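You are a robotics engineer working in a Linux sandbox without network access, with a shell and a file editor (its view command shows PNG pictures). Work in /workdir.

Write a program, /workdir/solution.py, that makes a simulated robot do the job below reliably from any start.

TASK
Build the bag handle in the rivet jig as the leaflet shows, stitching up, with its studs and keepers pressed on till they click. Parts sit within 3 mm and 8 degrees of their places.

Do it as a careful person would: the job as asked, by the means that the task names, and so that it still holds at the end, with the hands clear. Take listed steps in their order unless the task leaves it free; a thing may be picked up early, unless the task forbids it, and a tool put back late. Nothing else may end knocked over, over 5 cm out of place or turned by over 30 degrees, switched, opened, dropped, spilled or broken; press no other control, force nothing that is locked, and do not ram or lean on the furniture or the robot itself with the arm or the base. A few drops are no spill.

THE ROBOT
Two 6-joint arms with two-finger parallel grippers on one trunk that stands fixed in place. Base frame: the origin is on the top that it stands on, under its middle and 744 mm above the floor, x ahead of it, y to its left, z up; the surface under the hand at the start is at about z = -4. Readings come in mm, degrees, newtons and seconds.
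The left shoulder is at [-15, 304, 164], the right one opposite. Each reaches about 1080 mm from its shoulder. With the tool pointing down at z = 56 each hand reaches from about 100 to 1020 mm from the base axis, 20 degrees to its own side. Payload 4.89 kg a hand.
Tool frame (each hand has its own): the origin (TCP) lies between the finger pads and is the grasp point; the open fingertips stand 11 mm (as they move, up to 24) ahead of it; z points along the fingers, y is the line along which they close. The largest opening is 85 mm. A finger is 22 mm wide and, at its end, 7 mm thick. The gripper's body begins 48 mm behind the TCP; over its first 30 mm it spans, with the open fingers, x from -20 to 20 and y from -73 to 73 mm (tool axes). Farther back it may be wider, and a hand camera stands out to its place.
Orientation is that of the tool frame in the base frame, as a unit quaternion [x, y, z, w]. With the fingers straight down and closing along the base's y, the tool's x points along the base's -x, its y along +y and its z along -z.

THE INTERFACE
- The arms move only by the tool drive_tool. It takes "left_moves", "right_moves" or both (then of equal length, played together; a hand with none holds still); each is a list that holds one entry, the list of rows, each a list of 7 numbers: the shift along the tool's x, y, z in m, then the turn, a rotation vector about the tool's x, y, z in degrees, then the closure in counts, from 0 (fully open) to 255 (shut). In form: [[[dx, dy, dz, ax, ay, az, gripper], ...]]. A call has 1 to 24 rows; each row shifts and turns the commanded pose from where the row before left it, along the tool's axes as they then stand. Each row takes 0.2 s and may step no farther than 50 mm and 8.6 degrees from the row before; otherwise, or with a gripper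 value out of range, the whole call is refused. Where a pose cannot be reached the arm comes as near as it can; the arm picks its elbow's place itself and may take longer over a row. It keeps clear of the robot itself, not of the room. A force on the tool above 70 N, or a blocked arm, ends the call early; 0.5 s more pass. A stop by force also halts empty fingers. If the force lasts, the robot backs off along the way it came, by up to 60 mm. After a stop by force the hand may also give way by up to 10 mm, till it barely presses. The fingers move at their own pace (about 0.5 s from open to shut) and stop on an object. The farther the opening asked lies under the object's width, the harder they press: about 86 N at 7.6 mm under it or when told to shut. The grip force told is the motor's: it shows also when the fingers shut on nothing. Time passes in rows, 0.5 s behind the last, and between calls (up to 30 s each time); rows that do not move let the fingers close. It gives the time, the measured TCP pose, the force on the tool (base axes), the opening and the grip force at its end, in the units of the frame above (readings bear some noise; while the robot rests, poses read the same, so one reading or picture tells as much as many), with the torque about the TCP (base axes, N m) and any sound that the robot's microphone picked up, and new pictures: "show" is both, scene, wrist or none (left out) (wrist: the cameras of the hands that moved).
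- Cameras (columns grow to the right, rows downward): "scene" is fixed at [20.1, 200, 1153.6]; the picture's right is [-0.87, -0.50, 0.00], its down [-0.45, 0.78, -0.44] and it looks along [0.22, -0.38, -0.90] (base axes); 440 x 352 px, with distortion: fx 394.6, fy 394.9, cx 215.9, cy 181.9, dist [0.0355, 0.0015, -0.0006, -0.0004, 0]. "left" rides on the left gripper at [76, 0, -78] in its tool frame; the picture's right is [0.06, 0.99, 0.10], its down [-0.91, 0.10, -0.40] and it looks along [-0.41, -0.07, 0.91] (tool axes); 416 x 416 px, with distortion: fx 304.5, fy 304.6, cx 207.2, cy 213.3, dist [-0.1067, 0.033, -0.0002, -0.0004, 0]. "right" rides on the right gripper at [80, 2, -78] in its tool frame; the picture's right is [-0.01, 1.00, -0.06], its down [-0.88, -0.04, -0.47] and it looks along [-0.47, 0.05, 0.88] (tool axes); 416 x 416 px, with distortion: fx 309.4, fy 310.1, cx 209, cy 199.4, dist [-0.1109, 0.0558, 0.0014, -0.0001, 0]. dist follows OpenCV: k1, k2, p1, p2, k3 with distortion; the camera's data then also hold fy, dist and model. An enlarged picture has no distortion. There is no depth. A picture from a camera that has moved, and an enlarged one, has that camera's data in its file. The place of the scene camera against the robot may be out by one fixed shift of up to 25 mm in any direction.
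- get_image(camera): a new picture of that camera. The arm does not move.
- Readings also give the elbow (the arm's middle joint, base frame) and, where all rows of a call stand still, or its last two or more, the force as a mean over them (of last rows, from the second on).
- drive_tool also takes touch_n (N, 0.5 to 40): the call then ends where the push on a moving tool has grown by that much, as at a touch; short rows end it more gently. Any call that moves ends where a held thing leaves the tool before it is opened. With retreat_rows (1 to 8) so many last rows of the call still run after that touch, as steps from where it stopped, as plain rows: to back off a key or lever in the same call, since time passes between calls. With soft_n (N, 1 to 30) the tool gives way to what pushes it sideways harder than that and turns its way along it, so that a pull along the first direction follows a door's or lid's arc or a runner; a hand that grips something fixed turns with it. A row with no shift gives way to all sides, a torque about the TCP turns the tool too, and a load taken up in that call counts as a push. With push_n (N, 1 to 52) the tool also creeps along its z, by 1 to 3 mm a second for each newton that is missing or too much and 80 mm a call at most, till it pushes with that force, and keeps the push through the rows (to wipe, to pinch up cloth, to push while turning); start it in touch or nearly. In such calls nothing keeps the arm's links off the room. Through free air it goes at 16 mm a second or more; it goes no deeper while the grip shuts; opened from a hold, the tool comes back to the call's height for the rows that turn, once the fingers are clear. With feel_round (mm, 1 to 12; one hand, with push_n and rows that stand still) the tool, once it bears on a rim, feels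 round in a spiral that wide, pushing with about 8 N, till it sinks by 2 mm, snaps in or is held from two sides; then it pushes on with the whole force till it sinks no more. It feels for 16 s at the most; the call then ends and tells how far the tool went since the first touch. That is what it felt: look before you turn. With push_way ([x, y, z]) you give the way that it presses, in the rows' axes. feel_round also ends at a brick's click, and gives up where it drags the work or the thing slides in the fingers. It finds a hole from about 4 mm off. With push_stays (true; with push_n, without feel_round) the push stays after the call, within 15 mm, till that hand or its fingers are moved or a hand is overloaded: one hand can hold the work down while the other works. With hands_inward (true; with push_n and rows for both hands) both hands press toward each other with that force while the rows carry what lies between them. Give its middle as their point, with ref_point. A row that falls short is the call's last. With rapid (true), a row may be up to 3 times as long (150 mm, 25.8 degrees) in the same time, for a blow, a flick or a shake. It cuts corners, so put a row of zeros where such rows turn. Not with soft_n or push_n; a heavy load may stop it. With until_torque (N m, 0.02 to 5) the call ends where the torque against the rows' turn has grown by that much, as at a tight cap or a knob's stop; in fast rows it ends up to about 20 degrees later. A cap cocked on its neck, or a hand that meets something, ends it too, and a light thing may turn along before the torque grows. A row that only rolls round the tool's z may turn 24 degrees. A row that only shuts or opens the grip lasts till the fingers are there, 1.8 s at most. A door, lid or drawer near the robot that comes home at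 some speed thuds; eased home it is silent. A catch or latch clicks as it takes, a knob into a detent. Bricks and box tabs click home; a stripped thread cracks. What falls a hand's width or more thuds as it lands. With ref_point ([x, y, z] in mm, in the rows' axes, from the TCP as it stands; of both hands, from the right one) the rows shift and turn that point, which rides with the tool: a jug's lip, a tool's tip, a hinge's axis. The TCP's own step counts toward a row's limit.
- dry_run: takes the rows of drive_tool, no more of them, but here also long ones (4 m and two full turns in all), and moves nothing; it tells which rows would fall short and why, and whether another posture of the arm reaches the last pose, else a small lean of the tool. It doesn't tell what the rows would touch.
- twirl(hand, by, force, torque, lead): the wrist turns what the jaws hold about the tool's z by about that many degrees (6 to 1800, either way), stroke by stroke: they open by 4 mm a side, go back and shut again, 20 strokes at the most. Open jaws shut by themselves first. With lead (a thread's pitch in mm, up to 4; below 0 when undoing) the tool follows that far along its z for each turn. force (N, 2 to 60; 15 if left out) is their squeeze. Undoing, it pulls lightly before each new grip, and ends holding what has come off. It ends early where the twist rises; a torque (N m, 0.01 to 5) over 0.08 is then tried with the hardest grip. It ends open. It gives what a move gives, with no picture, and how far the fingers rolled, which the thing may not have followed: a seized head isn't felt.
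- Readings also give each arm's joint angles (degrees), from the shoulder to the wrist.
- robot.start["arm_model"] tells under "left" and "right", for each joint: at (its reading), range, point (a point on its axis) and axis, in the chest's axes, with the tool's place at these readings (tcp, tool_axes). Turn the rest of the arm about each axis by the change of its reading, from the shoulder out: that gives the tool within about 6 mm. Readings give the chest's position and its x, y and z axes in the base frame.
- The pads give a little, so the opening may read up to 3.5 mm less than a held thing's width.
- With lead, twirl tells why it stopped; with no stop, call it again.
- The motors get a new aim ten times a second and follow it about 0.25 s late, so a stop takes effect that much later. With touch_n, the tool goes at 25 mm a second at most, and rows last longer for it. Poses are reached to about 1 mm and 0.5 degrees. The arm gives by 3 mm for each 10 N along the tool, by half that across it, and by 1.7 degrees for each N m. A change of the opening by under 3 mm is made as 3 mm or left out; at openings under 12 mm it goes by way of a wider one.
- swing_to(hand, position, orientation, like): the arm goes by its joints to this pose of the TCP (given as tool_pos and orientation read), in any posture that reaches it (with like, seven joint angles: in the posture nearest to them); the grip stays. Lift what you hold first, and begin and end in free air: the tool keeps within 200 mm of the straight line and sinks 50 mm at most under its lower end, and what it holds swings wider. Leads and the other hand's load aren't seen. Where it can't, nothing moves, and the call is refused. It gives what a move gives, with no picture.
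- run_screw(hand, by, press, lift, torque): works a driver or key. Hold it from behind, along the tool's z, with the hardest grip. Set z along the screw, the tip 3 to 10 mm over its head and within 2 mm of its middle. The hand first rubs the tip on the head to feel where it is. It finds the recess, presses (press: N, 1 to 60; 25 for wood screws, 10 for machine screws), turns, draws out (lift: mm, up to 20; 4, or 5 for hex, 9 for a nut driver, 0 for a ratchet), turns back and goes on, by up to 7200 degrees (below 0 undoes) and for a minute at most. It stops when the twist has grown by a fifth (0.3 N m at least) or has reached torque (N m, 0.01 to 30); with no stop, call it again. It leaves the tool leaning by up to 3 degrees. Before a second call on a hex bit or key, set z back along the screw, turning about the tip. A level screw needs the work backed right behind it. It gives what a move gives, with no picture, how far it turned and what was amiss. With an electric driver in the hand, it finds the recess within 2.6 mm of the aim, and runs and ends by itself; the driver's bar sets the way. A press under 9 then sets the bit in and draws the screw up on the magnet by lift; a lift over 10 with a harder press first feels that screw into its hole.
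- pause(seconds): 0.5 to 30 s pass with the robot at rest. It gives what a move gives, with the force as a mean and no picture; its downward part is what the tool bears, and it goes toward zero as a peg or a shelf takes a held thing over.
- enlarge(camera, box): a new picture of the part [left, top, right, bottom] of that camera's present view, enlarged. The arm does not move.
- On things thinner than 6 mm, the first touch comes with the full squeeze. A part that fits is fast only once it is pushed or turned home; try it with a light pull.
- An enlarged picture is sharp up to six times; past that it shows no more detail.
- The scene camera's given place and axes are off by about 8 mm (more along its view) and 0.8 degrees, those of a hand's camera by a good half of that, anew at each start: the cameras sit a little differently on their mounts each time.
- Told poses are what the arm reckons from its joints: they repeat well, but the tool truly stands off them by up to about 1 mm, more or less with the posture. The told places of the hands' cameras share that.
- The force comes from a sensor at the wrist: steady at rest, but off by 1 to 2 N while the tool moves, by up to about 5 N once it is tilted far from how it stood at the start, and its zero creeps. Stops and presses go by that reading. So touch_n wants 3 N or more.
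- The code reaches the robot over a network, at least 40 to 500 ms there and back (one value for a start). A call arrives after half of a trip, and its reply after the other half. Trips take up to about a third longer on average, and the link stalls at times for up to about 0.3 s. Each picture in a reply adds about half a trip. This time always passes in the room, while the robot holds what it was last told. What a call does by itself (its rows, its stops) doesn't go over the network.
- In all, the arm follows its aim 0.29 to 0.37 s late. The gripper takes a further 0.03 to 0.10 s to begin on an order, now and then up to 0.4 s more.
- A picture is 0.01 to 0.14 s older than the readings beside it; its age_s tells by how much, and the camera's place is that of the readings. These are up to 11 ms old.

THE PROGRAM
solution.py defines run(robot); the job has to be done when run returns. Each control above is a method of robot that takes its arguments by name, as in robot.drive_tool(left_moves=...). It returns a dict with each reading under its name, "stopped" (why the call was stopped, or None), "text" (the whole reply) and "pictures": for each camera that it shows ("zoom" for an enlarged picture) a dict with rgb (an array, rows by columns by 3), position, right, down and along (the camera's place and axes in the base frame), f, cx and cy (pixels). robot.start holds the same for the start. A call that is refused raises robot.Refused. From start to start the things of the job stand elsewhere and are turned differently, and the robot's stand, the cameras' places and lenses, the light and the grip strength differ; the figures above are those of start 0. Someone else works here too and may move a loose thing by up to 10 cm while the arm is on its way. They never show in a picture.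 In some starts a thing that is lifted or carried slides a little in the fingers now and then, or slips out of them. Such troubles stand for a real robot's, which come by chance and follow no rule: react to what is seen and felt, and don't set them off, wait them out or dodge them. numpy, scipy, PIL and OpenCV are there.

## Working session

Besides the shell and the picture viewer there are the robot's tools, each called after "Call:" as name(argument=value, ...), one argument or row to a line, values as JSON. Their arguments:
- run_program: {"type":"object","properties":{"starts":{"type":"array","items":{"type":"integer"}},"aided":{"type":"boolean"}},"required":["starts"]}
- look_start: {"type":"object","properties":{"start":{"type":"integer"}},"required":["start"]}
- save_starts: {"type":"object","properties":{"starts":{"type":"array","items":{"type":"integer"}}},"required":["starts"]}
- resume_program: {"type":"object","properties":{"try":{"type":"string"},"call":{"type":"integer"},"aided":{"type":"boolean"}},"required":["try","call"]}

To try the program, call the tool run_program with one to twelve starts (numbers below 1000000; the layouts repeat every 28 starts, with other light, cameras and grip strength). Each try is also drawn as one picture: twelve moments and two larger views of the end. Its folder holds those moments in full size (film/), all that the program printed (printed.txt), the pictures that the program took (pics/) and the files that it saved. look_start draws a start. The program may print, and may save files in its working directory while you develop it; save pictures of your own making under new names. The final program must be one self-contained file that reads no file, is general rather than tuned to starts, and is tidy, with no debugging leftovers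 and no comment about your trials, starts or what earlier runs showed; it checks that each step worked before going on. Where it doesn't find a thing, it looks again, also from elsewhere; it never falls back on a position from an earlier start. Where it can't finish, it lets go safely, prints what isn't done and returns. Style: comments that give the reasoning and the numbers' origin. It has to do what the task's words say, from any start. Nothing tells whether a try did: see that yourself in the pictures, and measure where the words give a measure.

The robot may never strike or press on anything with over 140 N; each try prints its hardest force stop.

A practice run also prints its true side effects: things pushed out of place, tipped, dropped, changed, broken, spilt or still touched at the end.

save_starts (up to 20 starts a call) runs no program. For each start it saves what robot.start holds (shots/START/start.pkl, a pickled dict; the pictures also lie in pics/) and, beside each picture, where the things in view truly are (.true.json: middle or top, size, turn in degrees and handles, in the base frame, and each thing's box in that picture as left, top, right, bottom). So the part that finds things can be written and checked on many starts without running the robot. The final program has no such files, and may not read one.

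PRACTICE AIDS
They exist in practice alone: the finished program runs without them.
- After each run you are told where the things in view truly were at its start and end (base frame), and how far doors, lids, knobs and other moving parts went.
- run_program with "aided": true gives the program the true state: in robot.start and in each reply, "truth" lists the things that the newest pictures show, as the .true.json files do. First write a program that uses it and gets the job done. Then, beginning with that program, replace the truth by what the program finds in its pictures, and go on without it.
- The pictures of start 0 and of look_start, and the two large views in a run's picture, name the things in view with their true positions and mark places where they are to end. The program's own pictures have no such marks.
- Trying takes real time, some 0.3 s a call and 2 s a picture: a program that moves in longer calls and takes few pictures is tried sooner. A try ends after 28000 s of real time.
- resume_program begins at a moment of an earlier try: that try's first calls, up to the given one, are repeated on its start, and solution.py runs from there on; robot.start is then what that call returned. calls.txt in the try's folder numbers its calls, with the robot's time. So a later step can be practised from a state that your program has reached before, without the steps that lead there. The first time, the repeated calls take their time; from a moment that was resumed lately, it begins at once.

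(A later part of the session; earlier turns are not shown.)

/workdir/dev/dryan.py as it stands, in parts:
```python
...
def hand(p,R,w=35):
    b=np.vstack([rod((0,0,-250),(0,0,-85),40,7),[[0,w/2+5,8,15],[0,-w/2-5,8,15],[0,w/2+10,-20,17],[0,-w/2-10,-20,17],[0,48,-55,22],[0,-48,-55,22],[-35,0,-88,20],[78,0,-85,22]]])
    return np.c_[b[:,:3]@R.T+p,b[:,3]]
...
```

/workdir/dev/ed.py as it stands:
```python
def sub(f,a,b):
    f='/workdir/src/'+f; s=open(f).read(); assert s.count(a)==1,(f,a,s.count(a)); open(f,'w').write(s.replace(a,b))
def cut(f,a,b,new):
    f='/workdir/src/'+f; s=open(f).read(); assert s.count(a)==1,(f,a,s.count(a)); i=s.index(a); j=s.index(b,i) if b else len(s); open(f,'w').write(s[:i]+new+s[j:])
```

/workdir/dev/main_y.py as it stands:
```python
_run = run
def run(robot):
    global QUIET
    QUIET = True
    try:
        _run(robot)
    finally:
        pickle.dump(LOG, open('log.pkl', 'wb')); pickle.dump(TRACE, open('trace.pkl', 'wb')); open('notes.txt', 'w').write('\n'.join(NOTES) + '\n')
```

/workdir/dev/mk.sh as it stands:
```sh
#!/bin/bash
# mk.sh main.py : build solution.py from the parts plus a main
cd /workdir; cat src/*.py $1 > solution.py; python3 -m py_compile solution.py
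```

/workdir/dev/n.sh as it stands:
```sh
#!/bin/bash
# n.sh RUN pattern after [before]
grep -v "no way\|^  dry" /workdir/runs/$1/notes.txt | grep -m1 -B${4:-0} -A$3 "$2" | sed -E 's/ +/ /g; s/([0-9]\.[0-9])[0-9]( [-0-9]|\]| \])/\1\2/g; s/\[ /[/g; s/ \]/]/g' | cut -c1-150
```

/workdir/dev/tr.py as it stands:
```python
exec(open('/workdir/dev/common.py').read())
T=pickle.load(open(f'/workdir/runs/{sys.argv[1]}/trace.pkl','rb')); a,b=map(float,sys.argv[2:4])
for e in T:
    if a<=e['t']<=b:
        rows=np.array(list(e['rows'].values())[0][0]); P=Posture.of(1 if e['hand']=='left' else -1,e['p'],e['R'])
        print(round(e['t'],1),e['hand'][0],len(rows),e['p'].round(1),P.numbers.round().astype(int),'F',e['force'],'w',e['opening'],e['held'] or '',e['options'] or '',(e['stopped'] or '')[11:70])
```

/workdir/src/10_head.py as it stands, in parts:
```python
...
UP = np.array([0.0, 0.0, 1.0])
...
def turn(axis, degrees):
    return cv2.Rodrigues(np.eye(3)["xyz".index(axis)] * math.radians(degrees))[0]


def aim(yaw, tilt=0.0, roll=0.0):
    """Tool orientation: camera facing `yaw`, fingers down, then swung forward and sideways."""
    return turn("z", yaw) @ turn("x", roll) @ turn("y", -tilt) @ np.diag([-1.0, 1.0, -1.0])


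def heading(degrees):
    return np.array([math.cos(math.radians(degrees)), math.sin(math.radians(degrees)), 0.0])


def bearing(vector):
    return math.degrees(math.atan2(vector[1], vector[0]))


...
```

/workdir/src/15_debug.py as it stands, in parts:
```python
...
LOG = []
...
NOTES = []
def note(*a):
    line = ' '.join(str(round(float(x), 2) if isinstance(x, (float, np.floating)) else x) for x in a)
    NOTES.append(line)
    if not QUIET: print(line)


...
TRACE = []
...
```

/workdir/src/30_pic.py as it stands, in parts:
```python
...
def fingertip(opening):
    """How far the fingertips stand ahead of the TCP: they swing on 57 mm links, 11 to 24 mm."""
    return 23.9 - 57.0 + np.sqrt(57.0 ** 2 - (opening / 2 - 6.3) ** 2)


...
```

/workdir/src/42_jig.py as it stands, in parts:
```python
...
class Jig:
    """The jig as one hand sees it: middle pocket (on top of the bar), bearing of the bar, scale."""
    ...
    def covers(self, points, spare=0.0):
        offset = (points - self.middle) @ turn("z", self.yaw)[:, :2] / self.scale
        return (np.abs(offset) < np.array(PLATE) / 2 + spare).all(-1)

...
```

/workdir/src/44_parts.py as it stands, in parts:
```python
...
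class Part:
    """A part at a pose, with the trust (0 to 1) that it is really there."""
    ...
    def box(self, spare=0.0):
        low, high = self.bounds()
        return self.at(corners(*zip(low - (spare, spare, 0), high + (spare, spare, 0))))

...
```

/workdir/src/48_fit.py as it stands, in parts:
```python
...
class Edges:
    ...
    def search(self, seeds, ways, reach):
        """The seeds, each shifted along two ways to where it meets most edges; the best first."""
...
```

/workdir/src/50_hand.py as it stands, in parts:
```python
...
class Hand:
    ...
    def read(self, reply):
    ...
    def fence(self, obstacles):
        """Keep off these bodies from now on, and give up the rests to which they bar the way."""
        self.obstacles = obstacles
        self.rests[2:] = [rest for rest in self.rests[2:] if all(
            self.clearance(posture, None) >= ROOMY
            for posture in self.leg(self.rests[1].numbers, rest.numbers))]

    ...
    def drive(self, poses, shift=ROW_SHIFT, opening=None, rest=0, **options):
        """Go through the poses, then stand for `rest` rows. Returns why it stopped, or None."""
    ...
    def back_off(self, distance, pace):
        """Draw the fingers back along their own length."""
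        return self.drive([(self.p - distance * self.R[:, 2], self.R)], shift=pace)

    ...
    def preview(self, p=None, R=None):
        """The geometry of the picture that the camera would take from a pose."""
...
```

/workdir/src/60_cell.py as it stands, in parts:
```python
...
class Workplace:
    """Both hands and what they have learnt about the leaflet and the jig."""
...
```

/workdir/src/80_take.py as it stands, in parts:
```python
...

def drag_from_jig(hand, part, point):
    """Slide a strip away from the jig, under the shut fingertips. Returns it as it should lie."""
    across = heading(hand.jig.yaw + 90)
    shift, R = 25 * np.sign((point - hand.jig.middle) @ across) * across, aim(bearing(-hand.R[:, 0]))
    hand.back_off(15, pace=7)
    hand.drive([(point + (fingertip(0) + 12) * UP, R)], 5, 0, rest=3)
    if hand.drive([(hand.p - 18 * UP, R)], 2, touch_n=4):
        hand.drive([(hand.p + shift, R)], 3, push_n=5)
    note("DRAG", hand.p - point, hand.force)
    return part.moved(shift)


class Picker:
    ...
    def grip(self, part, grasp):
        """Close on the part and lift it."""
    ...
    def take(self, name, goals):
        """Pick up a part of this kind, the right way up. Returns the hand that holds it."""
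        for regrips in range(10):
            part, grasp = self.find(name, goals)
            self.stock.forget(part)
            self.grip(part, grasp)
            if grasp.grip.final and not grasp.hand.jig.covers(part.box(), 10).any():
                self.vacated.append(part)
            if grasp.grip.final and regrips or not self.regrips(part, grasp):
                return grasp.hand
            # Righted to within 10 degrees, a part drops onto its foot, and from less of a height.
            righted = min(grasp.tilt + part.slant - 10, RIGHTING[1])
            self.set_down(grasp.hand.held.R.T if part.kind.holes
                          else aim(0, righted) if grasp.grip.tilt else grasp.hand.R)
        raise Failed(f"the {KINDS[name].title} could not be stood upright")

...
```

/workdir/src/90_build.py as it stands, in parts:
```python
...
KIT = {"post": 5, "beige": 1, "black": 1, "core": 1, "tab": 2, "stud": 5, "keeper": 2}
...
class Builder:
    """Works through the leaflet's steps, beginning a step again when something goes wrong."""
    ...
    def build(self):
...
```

```bash
cd /workdir && cat > /tmp/e.py <<'E'
exec(open('/workdir/dev/ed.py').read())
cut('80_take.py','def drag_from_jig','''    note("DRAG"''','''def drag_from_jig(hand, part, point):
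    """Slide a part away from the jig, under the shut fingertips. Returns it as it should lie."""
    across = heading(hand.jig.yaw + 90)
    shift, R = 25 * np.sign((point - hand.jig.middle) @ across) * across, aim(bearing(-hand.R[:, 0]))
    hand.back_off(15, pace=7)
    hand.drive([(point + shift / 6 + (fingertip(0) + 40) * UP, R)], 5, 0, rest=3)
    if hand.drive([(hand.p - 46 * UP, R)], 2, touch_n=4) and hand.p[2] - fingertip(0) < point[2] + 12:
        hand.drive([(hand.p + shift, R)], 3, push_n=5)
''')
E
python3 /tmp/e.py; ls -t dev/main_k*; cat $(ls -t dev/main_k* | head -1); grep -n "t 18[0-4]" runs/043_start208/notes.txt | cut -c1-120;  awk '$0 ~ /18[0-2][0-9]\.[0-9]/' runs/043_start208/calls.txt | head -20 | cut -c1-100
```

```text
dev/main_k4.py
dev/main_k3.py
dev/main_k2.py
dev/main_k.py
def run(robot):
    robot.start["pictures"] = {n: robot.get_image(camera=n)["pictures"][n] for n in ("left", "right")}
    place = Workplace(robot); h = place.right
    h.asked_opening = 21
    print(h.p, h.force, h.opening)
    print(press_till_click(h))
    h.squeeze(39); print(h.p, h.force)
    h.back_off(24, 7); print(h.p, h.force)
366:inspect 181 stud [ 397.17 -543.98   -8.09] [ 0.62  0.19 -0.04] yaw 0.0 slant 0.0 trust 0.97 1.12 
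381:inspect 184 stud [ 538.66 -356.15   -8.11] [-0.11 -0.57 -0.06] yaw 0.0 slant 0.0 trust 0.96 1.11 
394:hover stud 0.87 [ 335.76 -225.67   -0.43] right 0 15 0 (160, 0, 0) t 1833.9
396:hover stud 1.0 [ 330.62 -220.58    6.67] right 0 15 7 (180, 0, 0) t 1844.3
982 1801.1 s drive_tool
983 1802.6 s drive_tool
984 1802.8 s enlarge
985 1803.2 s dry_run
986 1808.9 s drive_tool
987 1809.9 s drive_tool
988 1810.2 s enlarge
989 1812.0 s drive_tool
990 1814.6 s drive_tool
991 1815.8 s drive_tool
992 1817.5 s drive_tool
993 1818.5 s drive_tool
994 1819.7 s drive_tool
995 1822.8 s drive_tool
996 1824.8 s drive_tool
997 1826.9 s drive_tool
998 1828.5 s drive_tool
```

```bash
cd /workdir && cat dev/main_k3.py; cat src/60_cell.py | sed -n 1,165p
```

```text
def run(robot):
    global QUIET
    QUIET = True
    robot.start["pictures"] = {n: robot.get_image(camera=n)["pictures"][n] for n in ("left", "right")}
    place = Workplace(robot); h = place.right
    h.camera_error = np.array([3.67, 2.34, -2.57, -0.03, -0.35, -0.05]); h.asked_opening = 29.7
    h.hold(Part("keeper", np.array([0, 0, 26.4]), turn("x", 180), 1.049))
    h.jig = Jig([272.48, -64.21, 19.6, 86.39, 1.049])
    def truth(all=False):
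        t = h.call("get_image", camera="right")["truth"]
        t = t["things"] if isinstance(t, dict) else t
        return [(x["name"][:12], np.array(x["centre"]), x.get("turn")) for x in t if "keeper" in x["name"] or all and "stud" in x["name"]]
    print(h.p, truth()); look_in_hand(h); print(NOTES[-1])
    R = aim(bearing(-h.R[:, 0])); along = heading(86.39)
    p0 = h.jig.at((87.5, 0, 1.5)) + 26.4 * UP
    h.drive([(p0 + 60 * UP, R)], 5, 29.7, rest=1); print(h.p, truth(True))
    p = p0 - 5 * along
    h.drive([(p + 12 * UP, R)], 5, rest=1)
    h.drive([(p - 2 * UP, R)], 1.5, touch_n=5)
    h.squeeze(h.opening - 9)
    print(h.p, h.force, truth())
    for f in (12, 22, 36, 52):
        h.press(f, rows=6, soft_n=1.5)
        print(f, h.p, angle_between(h.R, R), h.force, h.snapped, h.reply["stopped"], truth())
        if h.snapped: break
    let_go(h); h.rise(40); print(truth(True))
# ---------------------------------------------------------------------------------------------
# Getting to know the workplace
# ---------------------------------------------------------------------------------------------
TOLD_TABLE = -4.0  # the table's height to within 10 mm, until it has been measured
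TABLE = np.array([[-110.0, -770.0], [780.0, 740.0]])  # corners of the area to be searched
OVERHANG = 70.0  # the arms may pass the table's sides by this much; walls and shelves stand off more
HOVER = 85.0  # with the TCP this high over a thing, the hand camera looks right at it


def cube(middle, half, height=0.0):
    return middle + corners((-half, half), (-half, half), (0, height))


def in_sight(place, points, balls, spare=8.0):
    """Which of the points can be seen from `place` past the balls."""
    rays = points - place
    length = np.linalg.norm(rays, axis=1, keepdims=True)
    centres = balls[:, :3] - place
    along = (rays / length @ centres.T)
    across = (centres ** 2).sum(1) - along ** 2
    return ~((along > 0) & (along < length) & (across < (balls[:, 3] + spare) ** 2)).any(1)


class Workplace:
    """Both hands and what they have learnt about the leaflet and the jig."""

    def __init__(self, robot):
        self.left, self.right = self.hands = Hand(robot, "left"), Hand(robot, "right")
        self.left.other, self.right.other = self.right, self.left
        self.table, self.scale = TOLD_TABLE, 1.0
        self.leaflet = None
        self.borders = np.zeros((0, 4))  # of the table, as planes that face inward

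    def table_view(self, picture, z, grain=2.0):
        """A top view of the table, in which the robot and the leaflet count as unseen."""
        frame = picture.on_level(corners(*[(0, len(picture.rgb))] * 2), z)[:, :2].clip(*TABLE)
        low, high = frame.min(0), frame.max(0)
        view = TopView(picture, at_height((low + high) / 2, z), (high - low) / 2 + 10, grain)
        coarse = view.points[::4, ::4]
        free = self.unhidden(picture, coarse.reshape(-1, 3), picture.hand.other.now)
        free = np.kron(free.reshape(coarse.shape[:2]), np.ones((4, 4), bool))
        view.seen &= free[:view.seen.shape[0], :view.seen.shape[1]]
        return view

    def on_table(self, points, margin):
        return (points @ self.borders[:, :3].T + self.borders[:, 3] > margin).all(1)

    def unhidden(self, picture, points, other_arm):
        hand = picture.hand
        own = hand.posture(picture.tool_p, picture.tool_R)
        balls = np.vstack([own.inner, own.middle, other_arm.body, MAST])
        free = picture.shows(points) & self.on_table(points, 5)
        free[free] = in_sight(picture.pose()[0], points[free], balls)
        screen = np.float32(picture.cover([self.leaflet]) | picture.fingers())
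        return free & (picture.sample(screen, picture.project(points)) == 0)

    def side_border(self, picture, outward):
        """The plane at which the table's wood ends, or the picture does, in a direction."""
        start = at_height(picture.tool_p, self.table) - 100 * outward
        view = TopView(picture, start + 250 * outward, (250, 200), 5, bearing(outward))
        view.seen &= self.unhidden(picture, view.points.reshape(-1, 3),
                                   picture.hand.other.now).reshape(view.seen.shape)
        warmth = view.colours[..., 1]
        wood = view.seen & (warmth > np.median(warmth[:24][view.seen[:24]]) - 0.15)
        wooden = wood.sum(1) > 0.25 * view.seen.sum(1) + 3
        # Strips that lie on the table make gaps too, but none of 60 mm.
        beyond = ndimage.binary_opening(~np.r_[wooden, [False] * 12], np.ones(12))
        reach = start @ outward + view.grain * beyond.argmax()
        foot = ARM_FOOT * (1, picture.hand.sign, 1) @ outward + 75  # that stands on the table
        note("border", picture.hand.name, reach, foot)
        return [*-outward, max(reach, foot)]

    def fence(self, sheet, sides):
        """Make obstacles of the leaflet and of the room round the table, to which it is square."""
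        self.leaflet = leaflet_corners(sheet, self.table)
        back = heading(sheet[2])
        self.borders = np.array([[*-back, back @ self.leaflet[-1]]])  # a wall is right behind it
        self.borders = np.vstack([self.borders, *(
            self.side_border(side, heading(sheet[2] + 90 * side.hand.sign)) for side in sides)])
        walls = self.borders + np.outer((0, OVERHANG, OVERHANG), (0, 0, 0, 1))
        for hand in self.hands:
            hand.fence([ConvexHull(self.leaflet).equations, *walls[:, None]])
            note("rests", [round(r.numbers[0]) for r in hand.rests])

    def read_leaflet(self):
        """Find the leaflet and the table's sides. Returns the long strips from the bottom up."""
        for hand in self.hands:
            hand.rise(max(OVER_LEAFLET - hand.p[2], 0))
        if not (self.right.park() and self.left.park()):
            raise Failed("the arms find no way to their rests")
        sides = [keep("side", hand.snap()) for hand in self.hands]
        hand = self.left
        guesses = corners(range(380, 660, 14), range(-330, 340, 15), range(-21, 22, 7),
                          range(380, 480, 25))
        for y, yaw in ((20, 0), (150, 20), (-100, -20), (20, 0)):
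            R = aim(yaw, 24)
            if not hand.go_to_any((hand.camera_at((x, y, 460), R), R) for x in (180, 240, 300)):
                continue
            sheet, fit = match_sheet(keep("leaflet", hand.snap()), self.table, guesses)
            if fit < 0.75:  # a true match correlates with about 0.95
                continue
            self.fence(sheet, sides)
            # Face it squarely, with the fingers swung up out of the way of its top row.
            place = at_height(sheet, 380) - 250 * heading(sheet[2])
            hand.go_to_any((hand.camera_at(place, R), R)
                           for R in (aim(sheet[2], tilt) for tilt in (38, 32)))
            picture = keep("sheet", hand.zoom(self.leaflet[:4]))
            sheet, fit = match_sheet(picture, self.table, sheet + corners(*[(-8, 0, 8)] * 2, [0], [0]))
            order = read_order(picture, sheet, self.table) if fit > 0.75 else None
            note("leaflet", sheet, fit, order)
            if order:
                return order
        raise Failed("the leaflet could not be read")

    def find_jig(self):
        """The jig to within about 10 mm, from its blue plate."""
        hand = self.left
        places = [(310, 0), (310, 200), (310, -150), (220, 0), (420, 0)]
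        for _ in range(8):
            place = at_height(places.pop(0), 440) if places else None
            if place is None or not hand.go_to_any(
                    (hand.camera_at(place, R), R) for R in (aim(yaw, -22) for yaw in (0, -90, -45))):
                continue
            plate = find_plate(self.table_view(keep("jig", hand.snap()), self.table + PLATE_TOP))
            note("plate", plate)
            if plate and 0.87 < plate.length / PLATE[0] < 1.14 and plate.whole:
                return Jig([*plate.middle[:2], self.table + BAR_TOP, plate.yaw % 180,
                            plate.length / PLATE[0]])
            if plate and apart(plate.middle, place) > 25:
                places.insert(0, plate.middle)
        raise Failed("the jig was not found")

    def calibrate(self, hand, rough):
        """Find how the hand's camera truly sits, and the jig, from views of the empty pockets.

        Turning the hand about its own axis shows the camera's offset across it, tilting it the
        offset along it, and near and far views its angles.
        """
        hand.other.park()
        hand.jig, sightings = rough, []
        ahead = bearing(rough.middle - ARM_FOOT * (1, hand.sign, 1)) + 15 * hand.sign
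        views = [(0, 0, 0, 190), (0, 0, -22, 80), (0, 0, 25, 80), (0, 0, 0, 45),
                 (0, 120, 0, HOVER), (0, 0, 0, HOVER), (0, -120, 0, HOVER),
                 (-100, -30, 0, HOVER), (100, -30, 0, HOVER)]
        spare_views = [(0, 60, 15, 120), (0, -60, -15, 120), (50, 90, 0, 60), (-50, -90, 0, 60)]
        for count, (along, yaw, tilt, distance) in enumerate(views + spare_views, 1):
            target = hand.jig.at((along * hand.sign, 0, 0))
            turns = [aim(ahead + hand.sign * yaw + more, tilt) for more in (0, -25, 25, -50, 50)]
            if hand.go_to_any(((target - distance * R[:, 2], R) for R in turns), opening=WIDE_OPEN):
                near = np.abs(POCKETS - along * hand.sign) < (130 if count == 1 else 60)
                picture = keep("calib", hand.zoom(np.vstack([cube(p, 16) for p in hand.jig.pockets()[near]])))
                sightings += find_pockets(picture, hand.jig, 14 if count < 7 else 8)
            if len(sightings) >= 3:
                hand.camera_error, hand.jig, misses = adjust(sightings, rough)
                good = {id(sighting[0]) for sighting, miss in zip(sightings, misses) if miss < 0.6}
                if count >= len(views) and len(good) >= len(views) - 1:
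                    break
        else:
            raise Failed(f"the {hand.name} camera could not be calibrated on the jig's pockets")
        note("calib", hand.name, count, len(sightings), hand.camera_error, hand.jig.numbers, round(hand.jig.scale, 4), "miss", np.mean(misses), np.max(misses), "r", np.median(RINGS) / hand.jig.scale)
        bar = hand.jig.at(corners(range(-160, 160), (-9, 9), [0]))
        hand.grey = np.median([picture.colour(bar) for picture, _, _ in sightings], 0)
        self.table, self.scale = hand.jig.table, hand.jig.scale
```

```bash
cd /workdir && cat > dev/mkres.py <<'E'
# mkres.py RUN TIME [extra.py]: writes dev/main_r.py that restores the state at that time (hands empty); prints the call number
import pickle,re,sys,numpy as np
run,t=sys.argv[1],float(sys.argv[2]); d='/workdir/runs/'+run
log=pickle.load(open(d+'/log.pkl','rb')); notes=open(d+'/notes.txt').read()
sheet=[float(x) for x in re.search(r'^leaflet \[(.*?)\]',notes,re.M).group(1).split()]
order=re.search(r'^leaflet .*\] \S+ (.*)',notes,re.M).group(1)
reach={n:max(float(a),float(b)) for n,a,b in re.findall(r'^border (\w+) (\S+) (\S+)',notes,re.M)}
H={e['hand']:(np.round(e['error'],4).tolist(),np.round(e['grey'],4).tolist(),np.round(e['jig'],4).tolist()) for e in log if e['grey'] is not None}
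built=[(b[0],np.round(b[1],2).tolist(),float(np.degrees(np.arctan2(b[2][1,0],b[2][0,0])))) for b in next(e for e in log if 'built' in e and e['t']>=t)['built']]
call=[int(l.split()[0]) for l in open(d+'/calls.txt') if l[0].isdigit() and float(l.split()[1])<=t+0.05][-1]
extra=open(sys.argv[3]).read() if len(sys.argv)>3 else 'def go(builder):\n    builder.build()\n'
open('/workdir/dev/main_r.py','w').write(f'''{extra}
def run(robot):
    global QUIET
    QUIET = True
    robot.start["pictures"] = {{n: robot.get_image(camera=n)["pictures"][n] for n in ("left", "right")}}
    place = Workplace(robot)
    for hand in place.hands:
        e, g, j = {H}[hand.name]
        hand.camera_error, hand.grey, hand.jig, hand.asked_opening = np.array(e), np.array(g), Jig(j), hand.opening
    place.side_border = lambda side, outward: [*-outward, {reach}[side.hand.name]]
    place.fence(np.array({sheet}), [hand.preview() for hand in place.hands])
    place.table, place.scale = hand.jig.table, hand.jig.scale
    builder = Builder(place, {order})
    for seat, (name, p, yaw) in zip(builder.steps, {built}):
        builder.stock.built[seat] = Part(name, np.array(p), turn("z", yaw), place.scale)
        KIT[name] -= 1
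    try:
        go(builder)
        print("done", round(builder.picker.hand.reply["t"]))
    except Failed as reason:
        print("FAILED", reason)
    finally:
        pickle.dump(LOG, open('log.pkl', 'wb')); pickle.dump(TRACE, open('trace.pkl', 'wb')); open('notes.txt', 'w').write('\\n'.join(NOTES) + '\\n')
''')
print('call',call,'built',len(built))
E
cat > dev/x_up.py <<'E'
def go(builder):
    builder.stock.upset = True
    builder.build()
E
python3 dev/mkres.py 043_start208 1828.5 dev/x_up.py && dev/mk.sh dev/main_r.py;  python3 dev/tr.py 043_start208 1824 1835
```

```text
call 998 built 14
1824.8 r 6 [252.  -43.1  58.7] [-45 400 301   0  90 120] F [-1.  -0.3 13.6] w 0.0  {'push_n': 12, 'push_way': [-0.0012285921814314499, -0.001578760962784062, 0.9999979990355352]} 
1826.9 r 6 [251.9 -42.8  57.2] [-45 400 299   0  90 120] F [-1.7 -0.8 21.4] w 0.0  {'push_n': 22, 'push_way': [-0.0036857470440989025, -0.004736244980120576, 0.9999819914639538]} 
1828.5 r 4 [251.2 -43.7  58.1] [-45 399 300   0  90 120] F [-0.5 -0.1  3.4] w 0.0  {'push_n': 4, 'push_way': [-0.0033355543683356434, -0.0075435152781196035, 0.999965984148613]} 
1830.0 r 3 [251.1 -43.7  81.5] [-45 400 323   0  90 120] F [-0.5 -0.4  0.4] w 0.0   
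1831.0 r 1 [251.  -44.  101.6] [-45 399 344   0  90 120] F [-0.4 -0.7  0.1] w 0.0   
1833.9 r 7 [ 335.2 -226.1   79.2] [-12 309 321   0  90  86] F [-0.6  0.1  0. ] w 33.9   
```

Call:
resume_program(
  try="043_start208",
  call=1000,
)

```text
start 208: the program ran to its end; ended at 2511 s after 298 calls; force stops 0; side effects: none; picture: runs/044_start208/film.png
truly, at the start (base frame, mm): beige lining strip middle [212.0, 215.0, 12.0], turned 30.0 degrees; red core strip middle [134.0, 301.0, 12.0], turned -148.0 degrees; stitched black top strip middle [168.0, 259.0, 12.0], turned 31.0 degrees; brown ring tab middle [276.0, -442.0, 11.0], turned -107.0 degrees; brown ring tab middle [335.0, -427.0, 11.0], turned -75.0 degrees; brass rivet post middle [618.0, -341.0, 1.0], turned -107.0 degrees; brass rivet post middle [432.0, 68.0, 1.0], turned 92.0 degrees; brass rivet post middle [430.0, -396.0, 1.0], turned 163.0 degrees; brass rivet post middle [368.0, -157.0, 1.0], turned -130.0 degrees; brass keeper middle [284.0, -537.0, -3.0], turned 76.0 degrees; brass keeper middle [503.0, -315.0, -3.0], turned 21.0 degrees; silver dome stud middle [466.0, -318.0, -2.0], turned 58.0 degrees; silver dome stud middle [397.0, -545.0, -2.0], turned 9.0 degrees; silver dome stud middle [539.0, -357.0, -2.0], turned 34.0 degrees; silver dome stud middle [406.0, -431.0, -2.0], turned -30.0 degrees; leaflet middle [602.0, 25.0, 122.0], turned -81.0 degrees
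truly, at the end (base frame, mm): 
Trying again: the dome stud could not be got between the fingers.
Trying again: the dome stud was not gripped as planned.
Trying again: the dome stud was not gripped as planned.
Trying again: the dome stud was not gripped as planned.
FAILED the dome stud could not be stood upright
```

```bash
cd /workdir && dev/n.sh 044_start208 hover 100 | grep -v "^ >>\|^view" | cut -c1-125
```

```text
hover stud 0.79 [331.5 -221. -0.4] right 0 15 0 (180, 8, 0) t 1885.2
inspect 5 stud [329.9 -221.8 6.34] [-1.6 -0.8 6.77] yaw -52.24 slant 93.99 trust 0.4 0.87 stray
hover stud 0.87 [329.9 -221.8 6.34] right 0 14 0 (240, 0, 0) t 1900.4
inspect 6 stud [329.8 -222.0 6.3] [-0.0 -0.1 -0.0] yaw 1.59 slant 93.99 trust 0.7 0.91 stray
 grip [0.2 -0.1 0.44] w 1.3 20.9 [-0.4 -0.1 0.5] [-1.5 -2.6 17.8]
set down stud [329.8 -221.7 5.9] 93.5 0 1919.3
hover stud 1.0 [329.8 -221.7 5.6] right 0 14 0 (240, -16, 0) t 1929.0
inspect 7 stud [330.6 -222.7 5.6] [0.7 -1. 0.0] yaw -3.19 slant 90.0 trust 0.7 0.92 stray
 grip [0.0 0.65 0.2] w 1.9 20.9 [-1.2 -0.5 0.2] [-1.9 -3.4 20.6]
set down stud [337.7 -221.1 5.78] 90.0 0 1947.9
hover stud 1.0 [337.7 -221.1 5.77] right 0 15 0 (180, 0, 0) t 1959.4
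inspect 8 stud [336.1 -221.7 6.03] [-1.6 -0.5 0.25] yaw -1.35 slant 82.9 trust 0.5 0.96 stray
 bumped [0.0 -0.1 15.0] [-0.8 -0.4 0.1]
DRAG [28.0 7.23 20.8] [-0.6 -0.5 0.1]
MISHAP the dome stud could not be got between the fingers [361.9 -212.1 27.3] 1978.0
hover stud 1.0 [360.3 -215.5 -0.9] right 0 15 0 (0, -40, 0) t 2002.0
inspect 11 stud [332.4 -207.9 6.77] [-27.9 7.58 7.6] yaw -120.13 slant 90.11 trust -0.0 0.34 stray
hover stud 0.94 [337.6 -192.8 -8.0] right 0 15 7 (180, 0, 0) t 2010.2
inspect 12 stud [334. -189.0 1.69] [-3.6 3.81 9.7] yaw 95.36 slant 113.83 trust 0.4 0.92 stray
hover stud 0.92 [334. -189.0 1.69] right 0 15 0 (0, 0, -8) t 2021.4
inspect 13 stud [334.8 -187.9 1.] [0.8 1.1 -0.7] yaw -3.92 slant 107.52 trust 0.9 1.36 stray
 bumped [0.4 0.1 1.71] [-1.8 -0.9 0.6]
 grip [0.3 -0.1 3.21] w -3.1 0.6 [-0.7 -2. 5.1] [3.5 0.38 20.5]
MISHAP the dome stud was not gripped as planned [338. -190.7 21.4] 2036.7
hover stud 1.0 [334.8 -187.8 0.55] right 0 15 0 (0, 16, 0) t 2063.4
inspect 16 stud [341.7 -208.0 3.46] [6.9 -20.1 2.91] yaw -143.25 slant 152.17 trust -0.0 1.19 stray
hover stud 1.19 [341.7 -208.0 3.46] left 0 14 -7 (60, 0, 0) t 2085.0
inspect 17 stud [342.3 -208.0 3.65] [0.6 0. 0.2] yaw -2.96 slant 152.17 trust 1.1 1.27 stray
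 grip [0.1 0.59 -0.0] w 2.5 20.3 [-0.2 -0.2 -0.1] [-6.5 1.77 12.8]
set down stud [342.5 -208.3 3.77] 151.8 0 2102.5
hover stud 1.0 [342.6 -208.4 3.34] right 0 14 7 (240, 0, 0) t 2126.2
inspect 18 stud [341.4 -209.1 3.4] [-1.1 -0.6 0.06] yaw 3.69 slant 150.0 trust 1.0 1.19 stray
 grip [-0.1 0.49 0.4] w 2.5 21.1 [-0.6 -0.5 0.3] [6.2 -1.8 13.1]
set down stud [341.4 -209.1 3.38] 149.3 0 2143.4
hover stud 1.0 [341.3 -209.1 3.34] right 0 14 7 (240, -32, 0) t 2155.0
inspect 19 stud [341.9 -208.6 3.55] [0.6 0.4 0.21] yaw 1.11 slant 150.0 trust 1.2 1.35 stray
 grip [0.2 -0.5 0.14] w -2.5 2.9 [-1.4 0.1 0.5] [7.6 -0.8 22.4]
MISHAP the dome stud was not gripped as planned [358.9 -201.3 18.4] 2163.0
hover stud 1.0 [341.9 -208.6 3.34] right 0 14 7 (220, -32, 0) t 2180.8
inspect 22 stud [342.1 -209.6 3.19] [0.2 -0.9 -0.1] yaw 1.25 slant 149.07 trust 1.0 1.32 stray
 grip [-0.2 0.23 1.0] w -3.7 0.5 [-1.1 0.8 0.1] [6.5 -1.2 23.0]
MISHAP the dome stud was not gripped as planned [359.9 -207.6 19.3] 2188.7
hover stud 1.0 [342.2 -209.4 3.34] left 0 14 0 (60, 32, 0) t 2218.6
inspect 25 stud [344.8 -205.4 4.6] [2.6 4.06 1.2] yaw 11.87 slant 152.82 trust 0.9 1.38 stray
 grip [-0.5 -0.0 -0.1] w 1.9 21.0 [-0.9 -1.3 -2.1] [-0.5 1.56 17.4]
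set down stud [358.2 -196.6 4.4] 152.5 0 2235.6
hover stud 1.0 [358.4 -196.8 3.34] left 0 15 0 (0, -40, 0) t 2249.2
inspect 26 stud [356.0 -197.7 3.52] [-2.3 -0.8 0.17] yaw 2.99 slant 150.0 trust 1.1 1.27 stray
 grip [-0.0 -0.2 -0.0] w -0.1 20.2 [0.2 1.7 1.5] [1.3 -0.3 20.0]
set down stud [339.9 -191.1 12.8] 149.7 0 2286.5
hover stud 1.0 [339.9 -191.1 3.34] left 0 14 -7 (40, -16, 0) t 2298.0
inspect 27 stud [336.6 -187.6 2.97] [-3.2 3.42 -0.3] yaw 51.34 slant 166.4 trust 0.7 1.44 stray
hover stud 1.44 [336.6 -187.6 2.97] left 0 15 -7 (0, 16, -8) t 2308.9
inspect 28 stud [335.6 -187.9 3.16] [-1.0 -0.2 0.19] yaw -6.68 slant 179.89 trust 0.1 1.1 stray
 grip [0.1 0.68 0.1] w -0.1 20.9 [-0.4 -1.5 -1.1] [-7.2 0.69 20.7]
set down stud [343.4 -188.0 3.29] 179.5 0 2326.2
hover stud 1.0 [343.4 -188.0 3.82] left 0 15 0 (200, -50, 0) t 2338.6
inspect 29 stud [344.2 -187.9 4.4] [0.8 0.18 0.6] yaw -9.52 slant 179.03 trust 0.9 1.34 stray
 grip [-0.7 0.38 0.1] w -0.1 20.8 [-0.9 -1.5 -2.] [-0.2 -0.8 18.5]
set down stud [362.1 -176.4 4.54] 178.8 0 2355.2
hover stud 1.0 [362.2 -176.3 3.82] left 0 15 0 (240, -60, 0) t 2361.3
inspect 30 stud [361.9 -176.3 4.11] [-0.3 0.03 0.2] yaw -0.26 slant 179.63 trust 1.0 1.27 stray
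 grip [0.4 -0.4 -0.5] w 0.1 21.0 [-1.6 -0.3 0.3] [-0.0 0.46 18.9]
set down stud [368.6 -153.9 4.17] 179.7 0 2378.3
hover stud 1.0 [368.6 -153.9 3.82] left 0 15 0 (260, -60, 0) t 2383.2
inspect 31 stud [368.3 -154.1 3.88] [-0.3 -0.2 0.0] yaw 5.5 slant 180.0 trust 0.9 1.14 stray
 bumped [-0.7 -0.1 3.27] [-0.5 1.4 -0.1]
 grip [-0.7 -0.2 3.37] w -0.7 20.8 [-0.7 1.1 0.1] [-3.6 -0.7 21.0]
set down stud [364.7 -131.1 3.79] 179.5 0 2406.7
hover stud 1.0 [364.6 -131.0 3.82] left 0 15 0 (240, -60, 0) t 2411.8
inspect 32 stud [364.5 -131.1 3.96] [-0.1 -0.0 0.15] yaw -1.86 slant 179.56 trust 1.0 1.26 stray
 grip [0.3 0.01 0.4] w 0.1 20.8 [-0.9 -0.2 -0.5] [-0.8 0.4 19.8]
set down stud [370.0 -109.1 3.98] 179.6 0 2427.9
hover stud 1.0 [370.0 -109.1 3.82] left 0 15 0 (260, -60, 0) t 2433.5
inspect 33 stud [369.7 -108.7 4.17] [-0.3 0.39 0.3] yaw 30.92 slant 179.73 trust 0.9 1.26 stray
```

```bash
cd /workdir && cat > /tmp/e.py <<'E'
exec(open('/workdir/dev/ed.py').read())
sub('80_take.py','''            if grasp.grip.final and not grasp.hand.jig.covers(part.box(), 10).any():
''','''            on_jig = grasp.hand.jig.covers(part.box(), 10).any()
            if not on_jig and (grasp.grip.final or not self.vacated):
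''')
E
python3 /tmp/e.py; cat > dev/x_up.py <<'E'
def go(builder):
    builder.stock.upset = True
    s = builder.stock
    builder.picker.vacated = [Part("post", np.array([x, y, s.jig.table]), np.eye(3), s.jig.scale) for x, y in ((618,-341),(432,68),(430,-396),(368,-157),(466,-318),(397,-545),(539,-357),(406,-431))]
    builder.build()
E
python3 dev/mkres.py 043_start208 1828.5 dev/x_up.py && dev/mk.sh dev/main_r.py
```

```text
call 998 built 14
```

Call:
resume_program(
  try="043_start208",
  call=1000,
)

```text
start 208: the program ran to its end; ended at 2217 s after 180 calls; force stops 0; side effects: none; picture: runs/045_start208/film.png
truly, at the start (base frame, mm): beige lining strip middle [212.0, 215.0, 12.0], turned 30.0 degrees; red core strip middle [134.0, 301.0, 12.0], turned -148.0 degrees; stitched black top strip middle [168.0, 259.0, 12.0], turned 31.0 degrees; brown ring tab middle [276.0, -442.0, 11.0], turned -107.0 degrees; brown ring tab middle [335.0, -427.0, 11.0], turned -75.0 degrees; brass rivet post middle [618.0, -341.0, 1.0], turned -107.0 degrees; brass rivet post middle [432.0, 68.0, 1.0], turned 92.0 degrees; brass rivet post middle [430.0, -396.0, 1.0], turned 163.0 degrees; brass rivet post middle [368.0, -157.0, 1.0], turned -130.0 degrees; brass keeper middle [284.0, -537.0, -3.0], turned 76.0 degrees; brass keeper middle [503.0, -315.0, -3.0], turned 21.0 degrees; silver dome stud middle [466.0, -318.0, -2.0], turned 58.0 degrees; silver dome stud middle [397.0, -545.0, -2.0], turned 9.0 degrees; silver dome stud middle [539.0, -357.0, -2.0], turned 34.0 degrees; silver dome stud middle [406.0, -431.0, -2.0], turned -30.0 degrees; leaflet middle [602.0, 25.0, 122.0], turned -81.0 degrees
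truly, at the end (base frame, mm): stitched black top strip middle [264.0, -94.0, 21.0], turned 104.0 degrees; brown ring tab middle [297.0, -223.0, 18.0], turned -76.0 degrees; brass keeper middle [285.0, -175.0, 20.0], turned 104.0 degrees; brass keeper middle [244.0, -13.0, 20.0], turned -76.0 degrees; silver dome stud middle [252.0, -43.0, 29.0], turned 58.0 degrees; silver dome stud middle [293.0, -205.0, 29.0], turned -6.0 degrees; tab rest middle [310.0, -434.0, 0.0], turned -75.0 degrees; leaflet middle [602.0, 25.0, 122.0], turned -81.0 degrees
Trying again: the dome stud slipped out of the fingers.
done 2217
```

```bash
cd /workdir && dev/mk.sh dev/main_y.py
```

```text
(no output)
```

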